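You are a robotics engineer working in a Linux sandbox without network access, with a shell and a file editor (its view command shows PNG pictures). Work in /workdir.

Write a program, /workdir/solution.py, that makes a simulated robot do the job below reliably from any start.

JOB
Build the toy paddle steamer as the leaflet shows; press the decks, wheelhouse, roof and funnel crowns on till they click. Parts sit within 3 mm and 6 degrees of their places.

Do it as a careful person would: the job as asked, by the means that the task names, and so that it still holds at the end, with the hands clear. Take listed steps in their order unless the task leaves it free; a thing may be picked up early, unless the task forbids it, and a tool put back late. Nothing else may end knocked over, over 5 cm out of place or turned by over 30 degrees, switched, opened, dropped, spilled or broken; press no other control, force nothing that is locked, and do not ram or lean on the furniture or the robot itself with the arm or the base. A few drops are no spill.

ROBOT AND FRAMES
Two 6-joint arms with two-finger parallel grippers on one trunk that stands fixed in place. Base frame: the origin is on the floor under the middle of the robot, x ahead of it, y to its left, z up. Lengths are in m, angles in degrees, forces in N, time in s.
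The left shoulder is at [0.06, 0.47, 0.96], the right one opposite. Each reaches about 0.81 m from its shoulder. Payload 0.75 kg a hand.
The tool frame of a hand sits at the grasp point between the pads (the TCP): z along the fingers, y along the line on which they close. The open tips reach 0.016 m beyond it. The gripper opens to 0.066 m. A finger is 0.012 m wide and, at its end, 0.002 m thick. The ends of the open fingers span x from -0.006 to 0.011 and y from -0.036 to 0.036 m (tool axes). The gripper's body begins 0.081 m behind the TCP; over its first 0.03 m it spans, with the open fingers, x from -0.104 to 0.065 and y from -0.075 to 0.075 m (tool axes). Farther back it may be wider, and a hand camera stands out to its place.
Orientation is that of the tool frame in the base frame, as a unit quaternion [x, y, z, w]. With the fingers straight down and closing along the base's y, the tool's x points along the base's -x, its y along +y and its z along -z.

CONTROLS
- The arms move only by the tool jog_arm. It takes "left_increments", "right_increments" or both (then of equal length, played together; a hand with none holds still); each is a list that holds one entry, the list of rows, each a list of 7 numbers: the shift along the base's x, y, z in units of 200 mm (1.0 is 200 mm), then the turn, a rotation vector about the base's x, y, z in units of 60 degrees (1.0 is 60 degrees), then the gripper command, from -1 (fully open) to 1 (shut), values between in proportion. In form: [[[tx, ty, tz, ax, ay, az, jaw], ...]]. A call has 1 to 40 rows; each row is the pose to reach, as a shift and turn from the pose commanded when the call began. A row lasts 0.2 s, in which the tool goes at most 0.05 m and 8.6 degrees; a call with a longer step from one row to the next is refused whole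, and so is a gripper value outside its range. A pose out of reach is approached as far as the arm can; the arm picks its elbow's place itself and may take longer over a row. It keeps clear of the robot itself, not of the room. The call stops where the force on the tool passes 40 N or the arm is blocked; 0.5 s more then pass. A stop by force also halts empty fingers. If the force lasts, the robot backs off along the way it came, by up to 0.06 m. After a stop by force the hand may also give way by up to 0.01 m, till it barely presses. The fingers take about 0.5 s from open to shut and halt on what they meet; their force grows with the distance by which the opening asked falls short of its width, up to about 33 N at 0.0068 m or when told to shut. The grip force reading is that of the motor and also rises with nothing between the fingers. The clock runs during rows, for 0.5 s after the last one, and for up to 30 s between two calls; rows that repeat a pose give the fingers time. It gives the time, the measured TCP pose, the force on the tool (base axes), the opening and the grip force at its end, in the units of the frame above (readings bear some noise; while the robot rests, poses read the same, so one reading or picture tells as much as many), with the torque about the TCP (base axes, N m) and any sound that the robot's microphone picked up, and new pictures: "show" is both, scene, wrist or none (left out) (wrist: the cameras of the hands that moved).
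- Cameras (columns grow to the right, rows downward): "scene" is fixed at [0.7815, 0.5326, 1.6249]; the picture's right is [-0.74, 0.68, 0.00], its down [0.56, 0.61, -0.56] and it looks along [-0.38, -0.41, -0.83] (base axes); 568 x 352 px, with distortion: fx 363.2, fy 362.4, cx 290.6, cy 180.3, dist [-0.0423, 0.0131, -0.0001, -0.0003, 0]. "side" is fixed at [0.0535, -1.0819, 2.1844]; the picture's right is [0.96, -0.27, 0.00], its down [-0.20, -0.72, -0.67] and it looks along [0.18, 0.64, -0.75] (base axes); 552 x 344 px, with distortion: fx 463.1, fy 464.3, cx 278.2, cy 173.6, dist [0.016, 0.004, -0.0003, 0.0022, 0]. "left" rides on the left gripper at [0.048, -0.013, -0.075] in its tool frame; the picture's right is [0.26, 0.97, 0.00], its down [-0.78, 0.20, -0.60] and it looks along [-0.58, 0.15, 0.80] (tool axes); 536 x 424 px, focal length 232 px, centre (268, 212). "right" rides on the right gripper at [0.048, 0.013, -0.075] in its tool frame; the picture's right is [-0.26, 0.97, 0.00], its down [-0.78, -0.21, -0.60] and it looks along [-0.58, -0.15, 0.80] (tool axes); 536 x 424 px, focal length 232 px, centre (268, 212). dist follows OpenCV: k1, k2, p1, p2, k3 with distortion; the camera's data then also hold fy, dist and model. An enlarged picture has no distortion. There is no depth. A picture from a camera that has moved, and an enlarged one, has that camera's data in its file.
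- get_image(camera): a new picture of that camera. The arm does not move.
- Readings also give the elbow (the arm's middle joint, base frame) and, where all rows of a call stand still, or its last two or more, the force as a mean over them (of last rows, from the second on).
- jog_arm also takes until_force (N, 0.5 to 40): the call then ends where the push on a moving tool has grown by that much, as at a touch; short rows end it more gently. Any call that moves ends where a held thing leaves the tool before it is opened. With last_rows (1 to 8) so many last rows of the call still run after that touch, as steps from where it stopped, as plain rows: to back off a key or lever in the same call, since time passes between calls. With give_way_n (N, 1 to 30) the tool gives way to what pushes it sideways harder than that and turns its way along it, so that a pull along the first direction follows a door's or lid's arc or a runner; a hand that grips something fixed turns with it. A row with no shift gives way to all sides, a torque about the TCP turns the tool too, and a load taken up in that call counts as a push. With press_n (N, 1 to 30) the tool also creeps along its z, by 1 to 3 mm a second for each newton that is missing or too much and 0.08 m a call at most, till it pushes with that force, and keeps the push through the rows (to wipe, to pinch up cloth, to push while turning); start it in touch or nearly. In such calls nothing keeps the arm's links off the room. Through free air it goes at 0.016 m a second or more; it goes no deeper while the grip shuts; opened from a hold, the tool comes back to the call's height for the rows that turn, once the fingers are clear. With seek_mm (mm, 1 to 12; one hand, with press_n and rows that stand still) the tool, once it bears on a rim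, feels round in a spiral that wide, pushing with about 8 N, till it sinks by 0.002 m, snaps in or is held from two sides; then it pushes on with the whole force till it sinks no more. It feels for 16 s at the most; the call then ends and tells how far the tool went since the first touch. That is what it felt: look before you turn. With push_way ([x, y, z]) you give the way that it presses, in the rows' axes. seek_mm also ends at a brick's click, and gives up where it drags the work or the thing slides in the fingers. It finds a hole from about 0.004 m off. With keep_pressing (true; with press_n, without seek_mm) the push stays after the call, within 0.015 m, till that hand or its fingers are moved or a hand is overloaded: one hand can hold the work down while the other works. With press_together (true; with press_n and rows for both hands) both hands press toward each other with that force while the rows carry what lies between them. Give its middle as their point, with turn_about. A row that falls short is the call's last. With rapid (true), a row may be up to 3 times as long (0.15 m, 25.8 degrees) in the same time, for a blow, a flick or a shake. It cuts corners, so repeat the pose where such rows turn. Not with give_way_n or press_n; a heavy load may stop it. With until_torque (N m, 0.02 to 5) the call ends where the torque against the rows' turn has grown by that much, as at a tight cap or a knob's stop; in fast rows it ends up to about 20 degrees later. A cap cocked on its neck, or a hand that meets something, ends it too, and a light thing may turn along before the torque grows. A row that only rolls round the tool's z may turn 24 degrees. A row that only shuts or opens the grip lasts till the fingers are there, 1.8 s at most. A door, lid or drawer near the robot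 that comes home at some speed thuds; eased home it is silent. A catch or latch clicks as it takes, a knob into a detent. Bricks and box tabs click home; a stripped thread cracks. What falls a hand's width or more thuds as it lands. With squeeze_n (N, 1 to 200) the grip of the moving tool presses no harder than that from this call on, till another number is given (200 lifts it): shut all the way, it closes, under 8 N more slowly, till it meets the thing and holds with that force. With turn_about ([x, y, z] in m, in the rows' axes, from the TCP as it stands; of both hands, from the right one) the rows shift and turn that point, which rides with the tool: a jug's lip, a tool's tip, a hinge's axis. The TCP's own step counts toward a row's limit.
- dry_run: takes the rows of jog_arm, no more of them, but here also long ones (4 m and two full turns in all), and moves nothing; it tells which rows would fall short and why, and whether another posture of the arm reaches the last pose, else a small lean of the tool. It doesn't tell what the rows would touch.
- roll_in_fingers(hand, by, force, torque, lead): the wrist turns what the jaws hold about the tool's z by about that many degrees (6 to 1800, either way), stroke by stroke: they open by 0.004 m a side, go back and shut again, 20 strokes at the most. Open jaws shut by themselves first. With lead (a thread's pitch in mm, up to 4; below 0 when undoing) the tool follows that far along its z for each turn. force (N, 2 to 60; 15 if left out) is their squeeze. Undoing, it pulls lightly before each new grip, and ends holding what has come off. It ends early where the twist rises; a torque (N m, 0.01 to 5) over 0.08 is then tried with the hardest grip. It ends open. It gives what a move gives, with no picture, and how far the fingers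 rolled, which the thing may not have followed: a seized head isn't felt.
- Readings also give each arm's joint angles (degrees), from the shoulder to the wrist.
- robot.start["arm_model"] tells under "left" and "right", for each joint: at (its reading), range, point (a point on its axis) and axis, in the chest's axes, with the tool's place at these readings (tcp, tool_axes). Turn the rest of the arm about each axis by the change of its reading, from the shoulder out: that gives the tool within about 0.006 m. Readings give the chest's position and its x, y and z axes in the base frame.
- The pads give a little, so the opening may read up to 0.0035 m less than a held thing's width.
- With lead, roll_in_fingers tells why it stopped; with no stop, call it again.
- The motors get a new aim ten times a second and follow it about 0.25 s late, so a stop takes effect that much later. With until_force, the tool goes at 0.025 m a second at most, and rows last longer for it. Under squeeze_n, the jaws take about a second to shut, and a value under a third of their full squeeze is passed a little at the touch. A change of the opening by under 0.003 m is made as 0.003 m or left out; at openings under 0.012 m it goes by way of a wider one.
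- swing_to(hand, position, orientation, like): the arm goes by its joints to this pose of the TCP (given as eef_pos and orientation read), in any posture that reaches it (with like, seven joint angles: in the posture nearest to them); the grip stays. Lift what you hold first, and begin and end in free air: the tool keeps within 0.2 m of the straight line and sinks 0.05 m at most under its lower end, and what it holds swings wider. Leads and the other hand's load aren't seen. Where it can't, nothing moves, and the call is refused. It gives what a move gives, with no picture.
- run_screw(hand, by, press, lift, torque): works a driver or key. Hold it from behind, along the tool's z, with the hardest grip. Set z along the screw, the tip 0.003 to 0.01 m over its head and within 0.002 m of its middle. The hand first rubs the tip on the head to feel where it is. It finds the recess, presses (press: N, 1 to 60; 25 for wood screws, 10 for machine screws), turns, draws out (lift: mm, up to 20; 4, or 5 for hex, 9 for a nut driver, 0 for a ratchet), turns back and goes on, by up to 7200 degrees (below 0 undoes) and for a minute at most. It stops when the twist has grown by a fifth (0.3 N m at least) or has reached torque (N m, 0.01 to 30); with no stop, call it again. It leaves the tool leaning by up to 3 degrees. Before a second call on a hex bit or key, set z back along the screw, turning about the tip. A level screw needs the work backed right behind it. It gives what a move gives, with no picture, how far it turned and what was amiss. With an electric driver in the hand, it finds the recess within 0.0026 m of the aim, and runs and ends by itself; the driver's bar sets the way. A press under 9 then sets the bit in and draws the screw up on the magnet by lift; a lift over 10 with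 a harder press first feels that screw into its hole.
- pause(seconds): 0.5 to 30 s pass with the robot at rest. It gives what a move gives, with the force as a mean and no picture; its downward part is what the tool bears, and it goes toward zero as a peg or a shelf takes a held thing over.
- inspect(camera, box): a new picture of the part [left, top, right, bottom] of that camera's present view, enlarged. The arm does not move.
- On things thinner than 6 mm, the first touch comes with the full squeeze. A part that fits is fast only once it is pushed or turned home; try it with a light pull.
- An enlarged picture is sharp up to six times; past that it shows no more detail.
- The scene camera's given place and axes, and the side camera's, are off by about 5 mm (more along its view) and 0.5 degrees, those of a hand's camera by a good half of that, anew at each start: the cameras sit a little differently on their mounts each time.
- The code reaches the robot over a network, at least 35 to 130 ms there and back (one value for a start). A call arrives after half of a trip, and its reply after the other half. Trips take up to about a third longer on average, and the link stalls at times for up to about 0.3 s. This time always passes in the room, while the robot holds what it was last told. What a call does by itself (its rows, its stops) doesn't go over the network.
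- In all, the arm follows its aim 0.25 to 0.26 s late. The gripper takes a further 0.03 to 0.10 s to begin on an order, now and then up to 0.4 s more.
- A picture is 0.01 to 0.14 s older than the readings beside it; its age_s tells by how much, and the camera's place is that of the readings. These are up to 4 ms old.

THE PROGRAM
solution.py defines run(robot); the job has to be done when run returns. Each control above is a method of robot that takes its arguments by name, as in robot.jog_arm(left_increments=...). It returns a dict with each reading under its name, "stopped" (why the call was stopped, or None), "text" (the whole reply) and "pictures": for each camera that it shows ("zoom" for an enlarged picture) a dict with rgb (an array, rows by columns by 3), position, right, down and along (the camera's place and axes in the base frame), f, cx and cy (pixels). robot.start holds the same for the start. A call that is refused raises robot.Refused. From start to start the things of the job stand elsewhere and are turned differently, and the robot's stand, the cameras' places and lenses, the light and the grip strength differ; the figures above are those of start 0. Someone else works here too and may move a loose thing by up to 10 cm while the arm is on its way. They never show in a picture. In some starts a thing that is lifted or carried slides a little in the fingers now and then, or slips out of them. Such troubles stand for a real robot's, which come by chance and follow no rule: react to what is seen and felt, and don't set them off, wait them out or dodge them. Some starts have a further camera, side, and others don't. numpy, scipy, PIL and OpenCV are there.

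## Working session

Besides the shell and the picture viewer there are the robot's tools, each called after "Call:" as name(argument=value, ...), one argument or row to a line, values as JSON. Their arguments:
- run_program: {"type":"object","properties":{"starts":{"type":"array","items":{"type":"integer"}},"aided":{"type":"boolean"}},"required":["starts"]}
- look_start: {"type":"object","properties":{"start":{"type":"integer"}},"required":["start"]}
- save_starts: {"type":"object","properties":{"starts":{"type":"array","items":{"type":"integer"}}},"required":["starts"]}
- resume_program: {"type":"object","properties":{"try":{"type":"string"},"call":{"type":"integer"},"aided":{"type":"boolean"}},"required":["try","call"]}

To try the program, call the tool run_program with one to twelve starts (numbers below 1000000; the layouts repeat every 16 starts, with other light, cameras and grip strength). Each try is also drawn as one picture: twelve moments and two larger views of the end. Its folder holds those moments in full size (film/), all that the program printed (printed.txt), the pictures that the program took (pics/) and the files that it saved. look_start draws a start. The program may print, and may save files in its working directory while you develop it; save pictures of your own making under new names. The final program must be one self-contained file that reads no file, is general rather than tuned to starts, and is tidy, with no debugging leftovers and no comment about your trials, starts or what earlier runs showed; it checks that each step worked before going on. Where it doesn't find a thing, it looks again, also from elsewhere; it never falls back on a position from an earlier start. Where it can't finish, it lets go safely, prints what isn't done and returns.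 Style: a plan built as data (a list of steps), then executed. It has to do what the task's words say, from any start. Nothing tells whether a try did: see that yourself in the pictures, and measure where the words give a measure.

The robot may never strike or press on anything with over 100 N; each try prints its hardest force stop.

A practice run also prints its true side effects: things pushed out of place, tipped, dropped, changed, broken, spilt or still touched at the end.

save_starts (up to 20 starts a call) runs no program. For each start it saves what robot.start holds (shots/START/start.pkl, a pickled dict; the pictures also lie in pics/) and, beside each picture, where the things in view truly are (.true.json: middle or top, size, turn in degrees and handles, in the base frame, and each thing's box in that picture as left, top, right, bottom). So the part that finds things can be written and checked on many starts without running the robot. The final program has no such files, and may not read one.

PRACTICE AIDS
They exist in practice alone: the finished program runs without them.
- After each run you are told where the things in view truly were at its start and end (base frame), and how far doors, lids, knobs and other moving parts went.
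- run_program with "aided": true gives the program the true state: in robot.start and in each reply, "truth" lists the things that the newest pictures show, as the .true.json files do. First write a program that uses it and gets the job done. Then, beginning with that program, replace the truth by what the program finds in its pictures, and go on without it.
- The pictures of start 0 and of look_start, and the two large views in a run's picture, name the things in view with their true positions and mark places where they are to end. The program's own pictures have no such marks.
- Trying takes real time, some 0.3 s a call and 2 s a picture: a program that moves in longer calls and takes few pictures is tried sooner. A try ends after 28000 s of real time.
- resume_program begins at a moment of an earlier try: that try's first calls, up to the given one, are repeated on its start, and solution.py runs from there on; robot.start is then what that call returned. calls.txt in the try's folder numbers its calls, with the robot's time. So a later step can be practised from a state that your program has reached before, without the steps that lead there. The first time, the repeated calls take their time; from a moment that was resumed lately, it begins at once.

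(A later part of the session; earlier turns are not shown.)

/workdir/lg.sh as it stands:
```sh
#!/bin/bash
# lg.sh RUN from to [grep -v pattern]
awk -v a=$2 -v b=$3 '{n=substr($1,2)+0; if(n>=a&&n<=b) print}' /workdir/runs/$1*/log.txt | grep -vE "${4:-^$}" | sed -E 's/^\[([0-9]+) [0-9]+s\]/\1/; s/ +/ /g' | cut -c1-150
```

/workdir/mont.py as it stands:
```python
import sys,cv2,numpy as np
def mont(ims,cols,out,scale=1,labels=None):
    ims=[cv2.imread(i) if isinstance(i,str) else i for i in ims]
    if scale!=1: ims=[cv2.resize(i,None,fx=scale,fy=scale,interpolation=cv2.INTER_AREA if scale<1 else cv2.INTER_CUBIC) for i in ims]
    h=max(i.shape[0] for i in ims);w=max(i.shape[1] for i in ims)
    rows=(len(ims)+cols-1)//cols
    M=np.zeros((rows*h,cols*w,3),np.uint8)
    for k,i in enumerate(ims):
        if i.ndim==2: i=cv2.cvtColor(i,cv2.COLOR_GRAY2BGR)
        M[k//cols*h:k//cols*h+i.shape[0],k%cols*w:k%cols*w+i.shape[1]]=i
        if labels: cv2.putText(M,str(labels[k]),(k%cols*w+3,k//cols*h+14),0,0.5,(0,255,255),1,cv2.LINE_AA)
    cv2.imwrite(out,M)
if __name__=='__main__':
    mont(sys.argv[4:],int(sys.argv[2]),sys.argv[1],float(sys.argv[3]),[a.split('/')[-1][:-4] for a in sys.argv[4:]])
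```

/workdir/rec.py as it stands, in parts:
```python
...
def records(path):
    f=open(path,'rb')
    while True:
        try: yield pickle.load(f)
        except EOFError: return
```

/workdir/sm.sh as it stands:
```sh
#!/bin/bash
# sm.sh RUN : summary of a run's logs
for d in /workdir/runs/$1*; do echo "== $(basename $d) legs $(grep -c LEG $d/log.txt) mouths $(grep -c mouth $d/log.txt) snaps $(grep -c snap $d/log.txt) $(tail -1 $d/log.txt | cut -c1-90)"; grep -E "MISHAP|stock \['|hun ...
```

```bash
cd /workdir && cat src/g2_search.py
```

```text
from g_bench import *


# ---------------------------------------------------------------- searching by colour

LIGHT = {'white', 'pale', 'steel', 'striped'}
ALIKE = {'white': LIGHT, 'pale': LIGHT | {'grey'}, 'steel': LIGHT | {'grey'}, 'striped': LIGHT | {'orange'},
         'grey': LIGHT | {'grey', 'black'}, 'brown': {'brown', 'orange', 'red'}, 'yellow': {'yellow', 'orange'},
         'cream': {'cream', 'yellow'}, 'dusk': set(COLOURS), 'black': set(COLOURS) - {'white', 'cream'}}


@functools.cache
def silhouette(kind, direction, up):
    """Points on a part and just beside it as seen along a direction, their colours and their weights."""
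    shape, sight = kind.shape, unit(np.array(direction, float))
    across = np.linalg.svd(sight[None])[2][1:]
    flat = (shape.corners - shape.middle) @ across.T
    step = math.sqrt(ConvexHull(flat).volume / 300)
    margin = max(1, 2.5 * MM / step)
    (u0, v0), (u1, v1) = flat.min(0) - (margin + 1.4) * step, flat.max(0) + (margin + 1.4) * step
    grid = np.moveaxis(np.mgrid[u0:u1:step, v0:v1:step], 0, -1)
    rays = unit(grid @ across + 50 * sight)
    depth, _, colour, normal = cast([(shape, frame(50 * sight - shape.middle))], rays.reshape(-1, 3))
    depth, colour = depth.reshape(grid.shape[:2]), shaded(colour, normal, up).reshape(grid.shape[:2])
    gap, nearest = ndimage.distance_transform_edt(np.isinf(depth), return_indices=True)
    points = rays * depth[tuple(nearest)][..., None] + shape.middle - 50 * sight
    inside, beside = np.flatnonzero(gap == 0), np.flatnonzero((gap > margin) & (gap <= margin + 1))
    random = np.random.default_rng(0)
    inside, beside = random.permutation(inside)[:110], random.permutation(beside)[:50]
    weights = np.where(colour.ravel()[inside] == 'dusk', 0.4, 1)
    return (np.insert(points.reshape(-1, 3)[np.r_[inside, beside]], 3, 1, 1).T.astype(np.float32),
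            np.array([kind.palette.index(name) for name in colour.ravel()[np.r_[inside, beside]]]),
            np.r_[weights / weights.sum(), np.full(len(beside), 1 / len(beside))])


class Clues:
    """What a view says for and against a part's colours at each pixel, known things aside."""

    def __init__(self, view, kind, things):
        self.view, self.kind, self.camera = view, kind, view.camera
        covers = view.covers(things)
        covered = np.any(list(covers.values()), 0)
        self.votes = np.zeros((len(kind.palette), *view.size[::-1] + 2), np.float32)
        strictness = 1 if kind.colour in ('white', 'pale', 'steel', 'grey', 'black') else 0.4
        wooden = likeness('table', view.hsv)
        against = (0.2 + 0.6 * wooden * (view.hsv[..., 2] > 0.45)) * ~covered
        self.votes[0, 1:-1, 1:-1] = 0.5 * strictness * (wooden - 1) * ~covered
        for index, colour in enumerate(kind.palette[1:], 1):
            like = view.map_of(colour)
            for other in covers.keys() & ALIKE.get(colour, {colour}):
                like[covers[other] > 0] = 0
            self.votes[index, 1:-1, 1:-1] = like - (1 - like) * against
            self.votes[0, 1:-1, 1:-1] = np.minimum(self.votes[0, 1:-1, 1:-1], -1.6 * strictness * like * (colour == kind.colour))

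    def score(self, poses):
        """How well (-1 to 1) the view bears out each of these poses."""
        ups = np.rint(poses[:, 2, :3] * (self.kind.colour in METALS)).astype(int)
        poses = inverse(self.camera) @ poses
        middles = poses[:, :3, :3] @ self.kind.shape.middle + poses[:, :3, 3]
        rows = np.flatnonzero(self.view.shows(self.view.project(middles), -100))
        directions = np.rint(4 * np.einsum('ni,nij->nj', unit(middles), poses[:, :3, :3]))[rows].astype(int)
        keys, scores = np.c_[directions, ups[rows]] @ 9 ** np.arange(6), np.zeros(len(poses))
        lens = np.c_[np.eye(3, 2) * self.view.focal, [*self.view.centre + 1.5, 1]]
        projections = (lens @ poses[:, :3]).swapaxes(0, 1).astype(np.float32)
        for key, first in zip(*np.unique(keys, return_index=True)):
            points, colours, weights = silhouette(self.kind, tuple(directions[first]), tuple(ups[rows[first]]))
            chosen = rows[keys == key]
            across, down, ahead = projections[:, chosen] @ points
            columns, lines = (across / ahead).astype(int), (down / ahead).astype(int)
            places = np.ravel_multi_index((colours, lines, columns), self.votes.shape, mode='clip')
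            scores[chosen] = self.votes.take(places) @ weights
        return np.maximum(scores, scores / 4)

    def proposals(self, rotations, spots):
        """The few poses about these spots on the table that this view favours most."""
        shape, eye, floor = self.kind.shape, self.camera[:3, 3], spots[0, 2]
        spots = spots + Z * shape.middle[2]
        pixels = self.view.project(carry(inverse(self.camera), spots))
        shown = self.view.shows(pixels, 0)
        window = round(1.3 * shape.girth * self.view.focal / (eye[2] - floor))
        density = cv2.blur(self.votes[1, 1:-1, 1:-1].clip(0), (window, window))
        spots = spots[shown][density[tuple(np.rint(pixels[shown]).astype(int).T[::-1])] > 0.1]
        heights = floor - ((shape.corners - shape.middle) @ rotations[:, 2].T).min(0)
        middles = eye + (spots - eye)[:, None] * ((heights - eye[2]) / (spots[:, 2:] - eye[2]))[..., None]
        poses = frame(middles - rotations @ shape.middle, rotations).reshape(-1, 4, 4)
        return leaders(shape, poses, self.score(poses), 8)


def leaders(shape, poses, scores, count):
    """The best poses with a positive score, no two of them at one place."""
    middles, chosen = poses[:, :3, :3] @ shape.middle + poses[:, :3, 3], []
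    while len(chosen) < count and (scores > 0).any():
        chosen.append(scores.argmax())
        scores = np.where(length(middles - middles[chosen[-1]]) < 0.7 * shape.radius, 0, scores)
    return poses[chosen]


@functools.cache
def attitudes(kind, ups):
    """The rotations that point one of these directions of a part upward, look-alikes left out."""
    step = np.clip(5 * MM / kind.shape.radius, 10 * DEG, 20 * DEG)
    return kind.distinct([turn(Z * yaw) @ Rotation.align_vectors([Z], [up])[0].as_matrix()
                          for up in ups for yaw in np.arange(0, math.tau, step)], 0.6 * step)


@functools.cache
def tumbles(kind):
    """Rotations of a part all round, look-alikes left out."""
    return kind.distinct(Rotation.random(3000, 0).as_matrix(), 16 * DEG)


def polish(clues, pose, deviations):
    """Climb from a pose to the one that all views together favour."""
    middle, random = clues[0].kind.shape.middle, np.random.default_rng(0)
    for scale in (1, 1, 0.7, 0.5, 0.35, 0.25):
        twists = random.standard_normal((120, 6)) * np.sqrt(np.diag(deviations)) * scale
        rotations = Rotation.from_rotvec(twists[:, 3:]).as_matrix() @ pose[:3, :3]
        poses = frame(carry(pose, middle) + twists[:, :3] - rotations @ middle, rotations)
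        best = np.argsort(-sum(clue.score(poses) for clue in clues))[:5]
        pose = nudged(pose @ frame(middle), twists[best].mean(0)) @ frame(-middle)
    return pose


def merits(clues, poses):
    """How well the two best views bear out each pose, less what any view holds against it."""
    scores = np.sort([clue.score(poses) for clue in clues], 0)
    return scores[-2:].mean(0) + scores.clip(max=0).sum(0) / 2


def search(clues, ground, floor, ups, lifts, tilt=0):
    """Poses at which the views seem to show a part, with their merits, the best first."""
    kind, poses, loose = clues[0].kind, [np.zeros((0, 4, 4))], len(ups) > 1
    pitch, margin = 2 * MM + kind.shape.girth / 7, max(2 * kind.shape.girth - 50 * MM, (4 + 20 * loose) * MM)
    spots = np.mgrid[0.15:0.8:pitch, -0.72:0.62:pitch, :1].reshape(3, -1).T + Z * floor
    spots = spots[ground.inland(spots) > -margin - 15 * MM]
    for clue in clues:
        for pose in clue.proposals(attitudes(kind, ups), spots):
            toward = clue.camera[:3, 3] - carry(pose, kind.shape.middle)
            poses.append(shifted(pose, np.outer(lifts, toward / toward[2]) * MM))
    poses = np.concatenate(poses)
    poses, found = poses[ground.inland(carry_all(poses, kind.shape.middle[None])[:, 0]) > -margin], []
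    deviations = spread(2.5, 2.5, 2 * (len(lifts) > 1), tilt * loose, tilt * loose, 12 if loose else 6)
    for pose in leaders(kind.shape, poses, merits(clues, poses), 8):
        witnesses = [clue for clue in clues if clue.score(pose[None])[0] > 0]
        pose = polish(witnesses, pose, deviations)
        rivals = [pose]
        if loose and len(lifts) > 1:
            turned = frame(carry(pose, kind.shape.middle), tumbles(kind)) @ frame(-kind.shape.middle)
            rivals += [polish(witnesses, turned[row], deviations) for row in np.argsort(-merits(clues, turned))[:2]]
        found += zip(merits(clues, np.array(rivals)), rivals)
    return sorted(found, key=lambda pair: -pair[0])


def clashes(bench, thing):
    """Whether a part would reach well into the table or into a known thing."""
    return thing.kind.pinches and (thing.corners[:, 2].min() < bench.floor - 4 * MM or any(
        other.shape.contains(carry(inverse(other.pose), thing.corners), 2.5 * MM) for other in bench.things))


def adopt(bench, clues, poses, covariance, least):
    """Take a part among the known things, at that one of these poses where its edges fit best, if well enough."""
    def fits(thing, scores):
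        qualities = (bench.measure(clues[index].view, thing) for index in np.argsort(-scores) if scores[index])
        return (quality for quality in qualities if quality is not None)

    belief, kind = bench.belief, clues[0].kind
    before = best = None, (), belief.mean, belief.covariance
    for pose, scores in zip(poses, np.transpose([clue.score(poses) for clue in clues])):
        *_, belief.mean, belief.covariance = before
        thing = Thing(kind, bench.table, inverse(bench.table.pose) @ pose, covariance)
        remaining = fits(thing, scores)
        qualities = list(itertools.islice(remaining, 4))
        bench.note('adopt', kind.name, int(pose is not poses[0] and (pose != poses[0]).any()), 'least %.2f' % least, np.round(qualities, 2), thing.pose[:3, 3].round(3), thing.pose[2, :3].round(2))  # DEV
        qualities += [0.4] * (len(qualities) < 2)
        quality = np.average(qualities, weights=(1, 1, 1, 0.5)[:len(qualities)])
        if quality > least and not clashes(bench, thing):
            least, best = quality, (thing, remaining, belief.mean, belief.covariance)
    thing, remaining, belief.mean, belief.covariance = best
    if thing:
        list(itertools.islice(remaining, 4))
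        bench.things.append(thing)
    return thing


def mistaken(bench, view, thing):
    """Whether a close view shows that a part lies another way round than was thought; if so, that is put right."""
    others, scores, poses = [other for other in bench.things if other is not thing], [], []
    clues, axes = Clues(view, thing.kind, others), in_axes(view.camera[:3, :3])
    doubt = thing.doubt_from(view.arm.camera)[1] + axes.T @ spread(2, 2, 0.5, 0.1, 0.1, 3) @ axes
    for pose in thing.kind.doubles(thing.pose):
        fit = fit_shape(view, thing.shape, inverse(view.camera) @ pose, doubt, view.scene(others))
        poses.append(view.camera @ fit.pose if fit else pose)
        scores.append(fit.quality + clues.score(poses[-1][None])[0] if fit and fit.quality > GOOD_FIT else 0)
    if max(scores) < scores[0] + 0.06:
        return False
    bench.note('MISTAKEN', thing.kind.name, np.round(scores, 2))  # DEV
    thing.put(bench.table, inverse(bench.table.pose) @ poses[np.argmax(scores)], spread(2, 2, 1, 2, 2, 3))
    bench.measure(view, thing)
    return True


STAND_WIDTH, STAND_HEIGHT, STAND_LEAN = 430 * MM, 270 * MM, 30 * DEG


class Ground:
    """Where the table is bare or bears known things, and where the two leaflet stands are."""
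    CELL = 4 * MM
    GRID = np.moveaxis(np.mgrid[0:1:CELL, -0.8:0.8:CELL, :1][..., 0], 0, -1)

    def __init__(self, views, things, floor):
        grid, wood, total = self.GRID + Z * floor, 0, 0.004
        for view in views:
            points = carry(inverse(view.camera), grid)
            seen = ~np.any(list(view.covers(things).values()), 0)
            layers = np.stack([seen, seen * likeness('table', view.hsv) * (view.hsv[..., 2] > 0.35)], -1)
            layers = cv2.remap(layers.astype(np.float32), view.project(points).astype(np.float32), None, cv2.INTER_LINEAR)
            weight = (points[..., 2] > 0.01) * unit(view.camera[:3, 3] - grid)[..., 2] ** 4
            total, wood = total + weight * layers[..., 0], wood + weight * layers[..., 1]
        top = (wood > 0.6 * total) | self.under(thing.corners for thing in things)
        labels = ndimage.label(ndimage.binary_opening(ndimage.binary_closing(top, iterations=2), iterations=4))[0]
        top = labels == 1 + np.bincount(labels.ravel())[1:].argmax()
        top = ndimage.binary_fill_holes(top | ndimage.binary_closing(top, np.ones((3, 3)), 10))
        self.depth = (ndimage.distance_transform_edt(top) - ndimage.distance_transform_edt(~top)) * self.CELL
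        self.stands = self.foot_line(2 * wood / total - 1 + 0.004 / total)

    def foot_line(self, woodiness):
        """The middle of the stands' common foot line: the pose at which their outline best parts wood from card."""
        def contrast(poses):
            return (woodiness[self.cells(carry_all(poses, outside))] - woodiness[self.cells(carry_all(poses, inside))]).sum(-1)

        gaps = np.resize([3, 7, 12, 24], 200)[:, None] * MM
        edge = np.r_[np.linspace(Y, -Y, 160) * STAND_WIDTH, np.linspace(0 * X, 0.12 * X, 40) - Y * STAND_WIDTH]
        outside, inside = (edge + sign * gaps * np.repeat([X, Y], (160, 40), 0) for sign in (-1, 1))
        best = np.array([700, -50, 0])
        for steps in ((12, 25, 2), (3, 12, 0.4), (1, 2, 0.1)):
            tries = best + np.mgrid[-12:13, -12:13, -12:13].reshape(3, -1).T * steps
            rotations = Rotation.from_rotvec(tries * Z * DEG).as_matrix()
            best = tries[contrast(frame(tries * (MM, MM, 0), rotations)).argmax()]
        return at(*best[:2], yaw=best[2])

    def stand_gap(self, points, floor):
        """About how far these points are from the stands; the left one leans away, the right one this way."""
        x, y, z = np.moveaxis(carry(inverse(self.stands), points - Z * floor), -1, 0)
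        left = np.maximum(z * math.sin(STAND_LEAN) - x * math.cos(STAND_LEAN), -y)
        right = np.maximum(np.minimum(z / 5, 22 * MM) - x, y)
        return np.max([np.minimum(left, right), abs(y) - STAND_WIDTH, z - STAND_HEIGHT], 0)

    def under(self, outlines):
        """The cells beneath any of these sets of corners."""
        mask = np.zeros(self.GRID.shape[:2], np.uint8)
        for corners in outlines:
            cv2.fillConvexPoly(mask, cv2.convexHull(np.stack(self.cells(corners)[::-1], -1)), 1)
        return mask > 0

    def inland(self, points):
        """How far within the table's free top these points lie."""
        return self.depth[self.cells(points)]

    def cells(self, points):
        cells = np.rint((points[..., :2] - self.GRID[0, 0, :2]) / self.CELL).astype(np.int32)
        return tuple(np.moveaxis(np.clip(cells, 0, np.int32(self.GRID.shape[:2]) - 1), -1, 0))
```

```bash
cd /workdir && ./sm.sh 044_start16 40; ./lg.sh 044_start16 680 725 | head -70; ls runs/044_start16 runs/044_start16/film
```

```text
== 044_start16 legs 20 mouths 20 snaps 5 [1078 1238s] MISHAP the roof cannot be reached
[700 800s] MISHAP stopped in row 32 (right hand): the held thing left the tool; the commanded pose is now the measured one
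[722 817s] hunt ['roof']
[746 839s] hunt ['roof']
[763 862s] hunt ['roof']
[787 889s] hunt ['roof']
[787 889s] MISHAP no roof is to be seen
[808 914s] hunt ['roof']
[832 935s] hunt ['roof']
[849 959s] hunt ['roof']
[873 986s] hunt ['roof']
[873 986s] MISHAP no roof is to be seen
[894 1013s] hunt ['roof']
[918 1033s] hunt ['roof']
[935 1056s] hunt ['roof']
[959 1083s] hunt ['roof']
[959 1083s] MISHAP no roof is to be seen
[980 1110s] hunt []
[980 1110s] MISHAP the roof cannot be reached
[1000 1131s] hunt ['roof']
[1024 1161s] hunt ['roof']
[1033 1182s] hunt ['roof']
[1057 1211s] hunt ['roof']
[1057 1211s] MISHAP no roof is to be seen
[1078 1238s] hunt []
[1078 1238s] MISHAP the roof cannot be reached
680 down 4.0 [-0.9 0.1 2.1] F [0.3, 1.2, 0.7] 
681 down 0.0 [ 0.2 -0.6 1.6] F [-2.4, -3.8, 0.9] 
682 push 8 [-0.2 -0.6 0.6] F [1.8, 0.9, 9.1] 
683 push 15 [-1.1 1.2 0.7] F [1.3, 2.8, 13.5] 
684 push 22 [-2.8 2.7 -0.9] F [3.1, 3.5, 17.4] {'heard': 'snap'}
685 push 3 [-3.5 3.4 -0.3] F [-0.5, 0.3, 1.9] 
688 look hull 0.85 d1.6/0.1; funnel 0.98 d0.1/0.1; crown 0.92 d0.5/0.6
688 PLACED forward crown crown [ 0.5 -0.3 -0. ] [ 0.3 0.5 -0.2]
688 LEG roof -> roof right cost 11.4 tilt 20/20 skew 0 pinch [ 0. 0. 15.] spare [16. 16.] [ 0.42 -0.17] [0.35 0.09] real 906 cpu 58 rss 764
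690 look roof 0.96 d1.3/0.3
691 approach 12 2 [-0.8 -0.1 2.8] 
692 look roof 0.97 d0.3/0.1
693 approach 6 2 [-0.1 -0.6 1.5] 
694 approach 0 2 [1. 0.6 2.9] 
695 approach 0 0.7 [ 0.6 -0.3 1.3] 
696 look roof 0.95 d0.5/0.2
697 grip 10.7 12.2
699 look roof 0.95 d0.3/1.2
699 inhand [ 0.7 0. 1.4 -0.2 1.3 0.6]
700 MISHAP stopped in row 32 (right hand): the held thing left the tool; the commanded pose is now the measured one
722 adopt roof 0 least 0.82 [0.14 0.42] [0.63 0.307 0.733] [0. 0. 1.]
722 adopt roof 1 least 0.82 [0.24 0.36] [0.63 0.307 0.733] [0. 0. 1.]
722 adopt roof 0 least 0.70 [0.58 0.36] [0.634 0.311 0.753] [-0.04 0.01 -1. ]
722 adopt roof 1 least 0.70 [0.32 0.42] [0.634 0.311 0.753] [ 0.01 0.04 -1. ]
722 adopt roof 1 least 0.70 [0.37 0.29] [0.633 0.311 0.733] [-0.04 -0.01 1. ]
722 adopt roof 1 least 0.70 [0.21 0.4 ] [0.633 0.311 0.733] [ 0.01 -0.04 1. ]
722 adopt roof 1 least 0.70 [0.14 0.25] [0.63 0.303 0.74 ] [ 0.67 -0. 0.74]
722 adopt roof 1 least 0.70 [0.3 0.19] [0.628 0.29 0.751] [ 0.67 0. -0.74]
722 adopt roof 1 least 0.70 [0.28 0.12] [0.628 0.29 0.755] [-0. 0.67 -0.74]
722 adopt roof 0 least 0.70 [0.14 0.24] [0.63 0.303 0.743] [-0. -0.67 0.74]
722 adopt roof 1 least 0.70 [0.19 0.27] [0.62 0.299 0.74 ] [ 0.68 -0. 0.73]
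722 adopt roof 1 least 0.70 [0.25 0.11] [0.62 0.299 0.744] [-0. -0.68 0.73]
722 adopt roof 1 least 0.70 [0.16 0.32] [0.606 0.296 0.755] [-0. 0.68 -0.73]
722 adopt roof 0 least 0.70 [0.27 0.23] [0.621 0.339 0.741] [0.71 0.01 0.7 ]
722 adopt roof 1 least 0.70 [0.27 0.2 ] [0.621 0.339 0.744] [ 0.01 -0.71 0.7 ]
722 adopt roof 1 least 0.70 [0.29 0.21] [0.607 0.341 0.751] [ 0.71 -0.01 -0.7 ]
722 adopt roof 1 least 0.70 [0.27 0.18] [0.607 0.341 0.755] [ 0.01 0.71 -0.7 ]
722 adopt roof 0 least 0.81 [0.18 0.18] [0.616 0.32 0.741] [ 0.73 -0.02 0.69]
722 adopt roof 1 least 0.81 [0.22 0.2 ] [0.616 0.32 0.744] [-0.02 -0.73 0.69]
722 adopt roof 1 least 0.81 [0.19 0.2 ] [0.602 0.323 0.751] [ 0.73 0.02 -0.69]
722 adopt roof 1 least 0.81 [0.19 0.19] [0.602 0.323 0.755] [-0.02 0.73 -0.69]
722 adopt roof 0 least 0.83 [0.05] [0.617 0.357 0.74 ] [0.69 0. 0.72]
722 adopt roof 1 least 0.83 [0.07] [0.617 0.357 0.744] [ 0. -0.69 0.72]
722 adopt roof 1 least 0.83 [0.12] [0.615 0.37 0.751] [ 0.69 -0. -0.72]
722 adopt roof 1 least 0.83 [0.06] [0.615 0.37 0.755] [ 0. 0.69 -0.72]
722 adopt roof 0 least 0.83 [0.28 0.17] [0.606 0.296 0.751] [ 0.68 0. -0.73]
722 adopt roof 0 least 0.58 [0.35 0.41] [0.619 0.33 0.761] [-0.5 0.04 -0.87]
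722 adopt roof 1 least 0.58 [0.37 0.43] [0.619 0.33 0.761] [ 0.04 0.5 -0.87]
722 adopt roof 1 least 0.58 [0.3 0.3] [0.609 0.332 0.748] [-0.5 -0.04 0.87]
722 adopt roof 1 least 0.58 [0.35 0.32] [0.609 0.332 0.75 ] [ 0.04 -0.5 0.87]
722 adopt roof 1 least 0.58 [0.41 0.44] [0.604 0.319 0.771] [-0.51 0.03 -0.86]
722 adopt roof 1 least 0.58 [0.46 0.41] [0.604 0.319 0.771] [ 0.03 0.51 -0.86]
722 adopt roof 1 least 0.58 [0.38 0.29] [0.595 0.322 0.757] [-0.51 -0.03 0.86]
722 adopt roof 1 least 0.58 [0.29 0.36] [0.595 0.322 0.76 ] [ 0.03 -0.51 0.86]
722 adopt roof 1 least 0.58 [0.36 0.34] [0.618 0.332 0.762] [-0.49 0. -0.87]
722 adopt roof 1 least 0.58 [0.4 0.31] [0.618 0.332 0.762] [ 0. 0.49 -0.87]
722 adopt roof 1 least 0.58 [0.3 0.28] [0.609 0.334 0.748] [-0.49 -0. 0.87]
722 adopt roof 1 least 0.58 [0.27 0.34] [0.609 0.334 0.75 ] [ 0. -0.49 0.87]
722 adopt roof 1 least 0.58 [0.39 0.32] [0.621 0.331 0.76 ] [-0.18 -0.51 -0.84]
722 adopt roof 1 least 0.58 [0.39 0.36] [0.621 0.331 0.758] [-0.51 0.18 -0.84]
722 adopt roof 1 least 0.58 [0.3 0.25] [0.611 0.335 0.747] [-0.18 0.51 0.84]
722 adopt roof 1 least 0.58 [0.3 0.34] [0.611 0.335 0.746] [-0.51 -0.18 0.84]
722 adopt roof 1 least 0.58 [0.4 0.36] [0.604 0.316 0.771] [-0.43 0.22 -0.87]
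722 adopt roof 1 least 0.58 [0.35 0.34] [0.604 0.316 0.772] [ 0.22 0.43 -0.87]
722 adopt roof 1 least 0.58 [0.3 0.37] [0.594 0.318 0.759] [-0.43 -0.22 0.87]
722 adopt roof 1 least 0.58 [0.31 0.32] [0.594 0.318 0.76 ] [ 0.22 -0.43 0.87]
722 adopt roof 1 least 0.58 [0.34 0.34] [0.604 0.322 0.772] [-0.17 -0.5 -0.85]
722 adopt roof 1 least 0.58 [0.39 0.3 ] [0.604 0.322 0.77 ] [-0.5 0.17 -0.85]
722 adopt roof 1 least 0.58 [0.32 0.24] [0.594 0.326 0.76 ] [-0.17 0.5 0.85]
722 adopt roof 1 least 0.58 [0.29 0.25] [0.594 0.326 0.758] [-0.5 -0.17 0.85]
runs/044_start16:
calls.txt
film
film.png
log.txt
o
pics
printed.txt
rec.pkl
s
solution.py

runs/044_start16/film:
00_0s.png
01_35s.png
02_97s.png
03_153s.png
04_218s.png
05_300s.png
06_413s.png
07_566s.png
08_740s.png
09_924s.png
10_1080s.png
11_1251s.png
```

View /workdir/runs/044_start16/film.png

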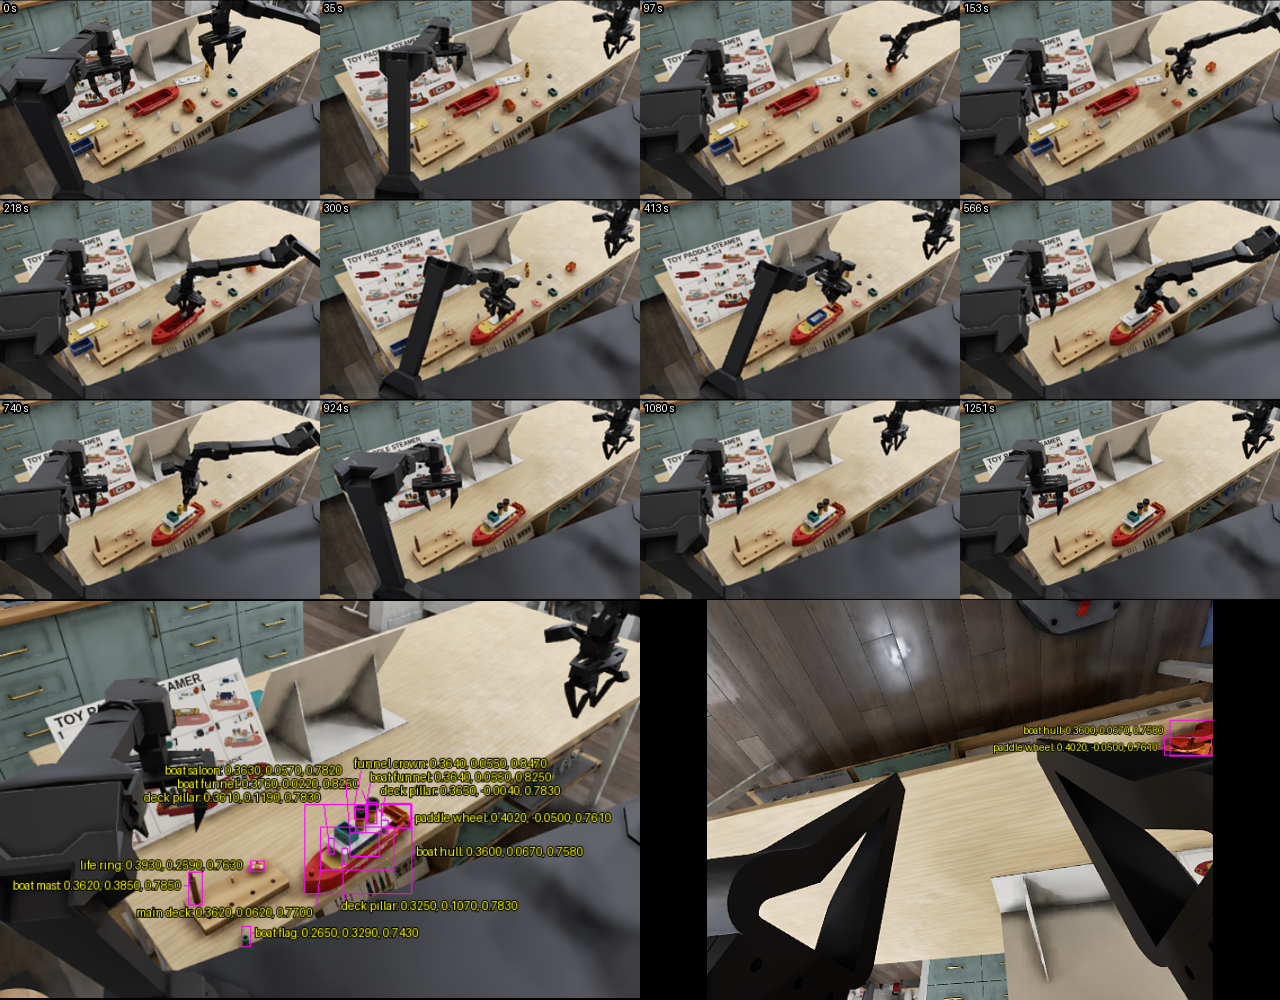

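```bash
cd /workdir && ls runs/044_start16/pics | wc -l; ls runs/044_start16/pics | sed -n 1,5p; grep -E "^(69[89]|70[0-9])" runs/044_start16/calls.txt | cut -c1-250; cat reg.py | head -30
```

```text
984
000_left.json
000_left.png
000_right.json
000_right.png
000_scene.json
698 792.1 s jog_arm
699 792.2 s inspect
700 799.8 s jog_arm
701 800.8 s jog_arm
702 805.3 s jog_arm
703 808.4 s jog_arm
704 808.4 s get_image
705 808.5 s inspect
706 808.6 s inspect
707 810.3 s jog_arm
708 810.4 s get_image
709 810.5 s inspect
"""Iterate over logged looks: (folder, n, builder, view, [things])."""
from x2 import *
import re,glob,x2
_g={}
def undump2(path):
    d=os.path.dirname(path)
    if d not in _g: _g[d]=pickle.load(open(d+'/ground.pkl','rb'))
    class Q(pickle.Unpickler):
        def persistent_load(s,i): return None if i=='robot' else [] if i=='list' else _g[d] if i=='ground' else CONST[i]
    b=Q(open(path,'rb')).load(); b.note=lambda *a:None; return b
def looks(folder,every=1,only=None,upto=9999,pick=None):
    L={int(m[1]):[re.match(r'(.*?) (\d\.\d\d)',w.strip()).groups() for w in m[2].split(';')] for m in re.finditer(r'\[(\d+) \d+s\]   look (.+)',open(f'runs/{folder}/log.txt').read())}
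    L={n:w for n,w in L.items() if not only or any(k in only for k,_ in w)}; L={n:L[n] for n in list(L)[::every]}
    for n,(name,kw,out) in enumerate(records(f'runs/{folder}/rec.pkl')):
        if n>upto: return
        if n in L and (pick is None or n in pick):
            b=undump2(f'runs/{folder}/s/{n}.pkl'); arm=[a for a in b.arms if a.side==kw['camera']][0]
            v=View(out['pictures'].get('zoom') or out['pictures'][arm.side],b.wood[arm],arm)
            T=[min(b.of_kind(KIND[k]),key=lambda t:length(t.middle-carry(arm.tool.pose,PINCH))) for k,_ in L[n] if not only or k in only]
            yield n,b,v,T
KIND={k.name:k for k in CONST if isinstance(k,Kind)}
def fit(b,v,t,shape=None,slack=None,off=None):
    others=v.scene(o for o in b.things if o not in [t]+t.riders)
    pose,cov=t.doubt_from(v.arm.camera)
    if slack is not None: R=in_axes(v.camera[:3,:3].T); cov=cov+R@slack@R.T
    if off is not None: pose=pose@off
    return fit_shape(v,shape or t.whole,pose,cov,others)
```

```bash
cd /workdir && cat > t50.py <<'E'
from reg import *
for i,(name,kw,out) in enumerate(records('runs/044_start16/rec.pkl')):
    if 698<=i<=703: print(i,name,{k:v for k,v in out.items() if k in('t','stopped','heard','right_eef_pos','right_opening')}, len(kw.get('right_increments',[[]])[0]))
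    if i==700: print(np.array(kw['right_increments'][0])[[0,10,20,28,31,-1]].round(2))
    if i>703: break
E
python t50.py; cat runs/044_start16/printed.txt | tail -5; python - <<'E'
import cv2,glob
from mont import mont
f=sorted(glob.glob('/workdir/runs/044_start16/film/*'))
mont([cv2.resize(cv2.imread(x),(852,528)) for x in (f[8],f[11])],2,'/workdir/v/a.png',1)
E
```

```text
698 jog_arm {'stopped': None, 't': 792.1, 'right_eef_pos': [0.419, -0.1602, 0.7869], 'right_opening': 0.0107} 4
699 inspect {'stopped': None} 0
700 jog_arm {'stopped': 'stopped in row 32 (right hand): the held thing left the tool; the commanded pose is now the measured one', 't': 799.8, 'right_eef_pos': [0.3512, 0.0768, 0.9072], 'right_opening': 0.0, 'heard': 'thud'} 35
[[-0.01  0.06  0.02  0.03  0.02  0.1   1.  ]
 [-0.12  0.44  0.19  0.19  0.17  1.09  1.  ]
 [-0.23  0.8   0.56  0.24  0.12  2.02  1.  ]
 [-0.34  1.11  0.57  0.09 -0.07  2.82  1.  ]
 [-0.38  1.22  0.57  0.04  0.16 -2.89  1.  ]
 [-0.4   1.28  0.56  0.11  0.2  -2.75  1.  ]]
701 jog_arm {'stopped': None, 't': 800.8, 'right_eef_pos': [0.3511, 0.0767, 0.9072], 'right_opening': 0.0281} 1
702 jog_arm {'stopped': None, 't': 805.3, 'right_eef_pos': [0.3039, -0.3939, 1.0071], 'right_opening': 0.0281} 19
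703 jog_arm {'stopped': None, 't': 808.4, 'right_eef_pos': [0.3038, -0.3941, 1.0071], 'right_opening': 0.0281} 0
Stopped: dev limit. Not done: roof, mast, life ring, flag
```

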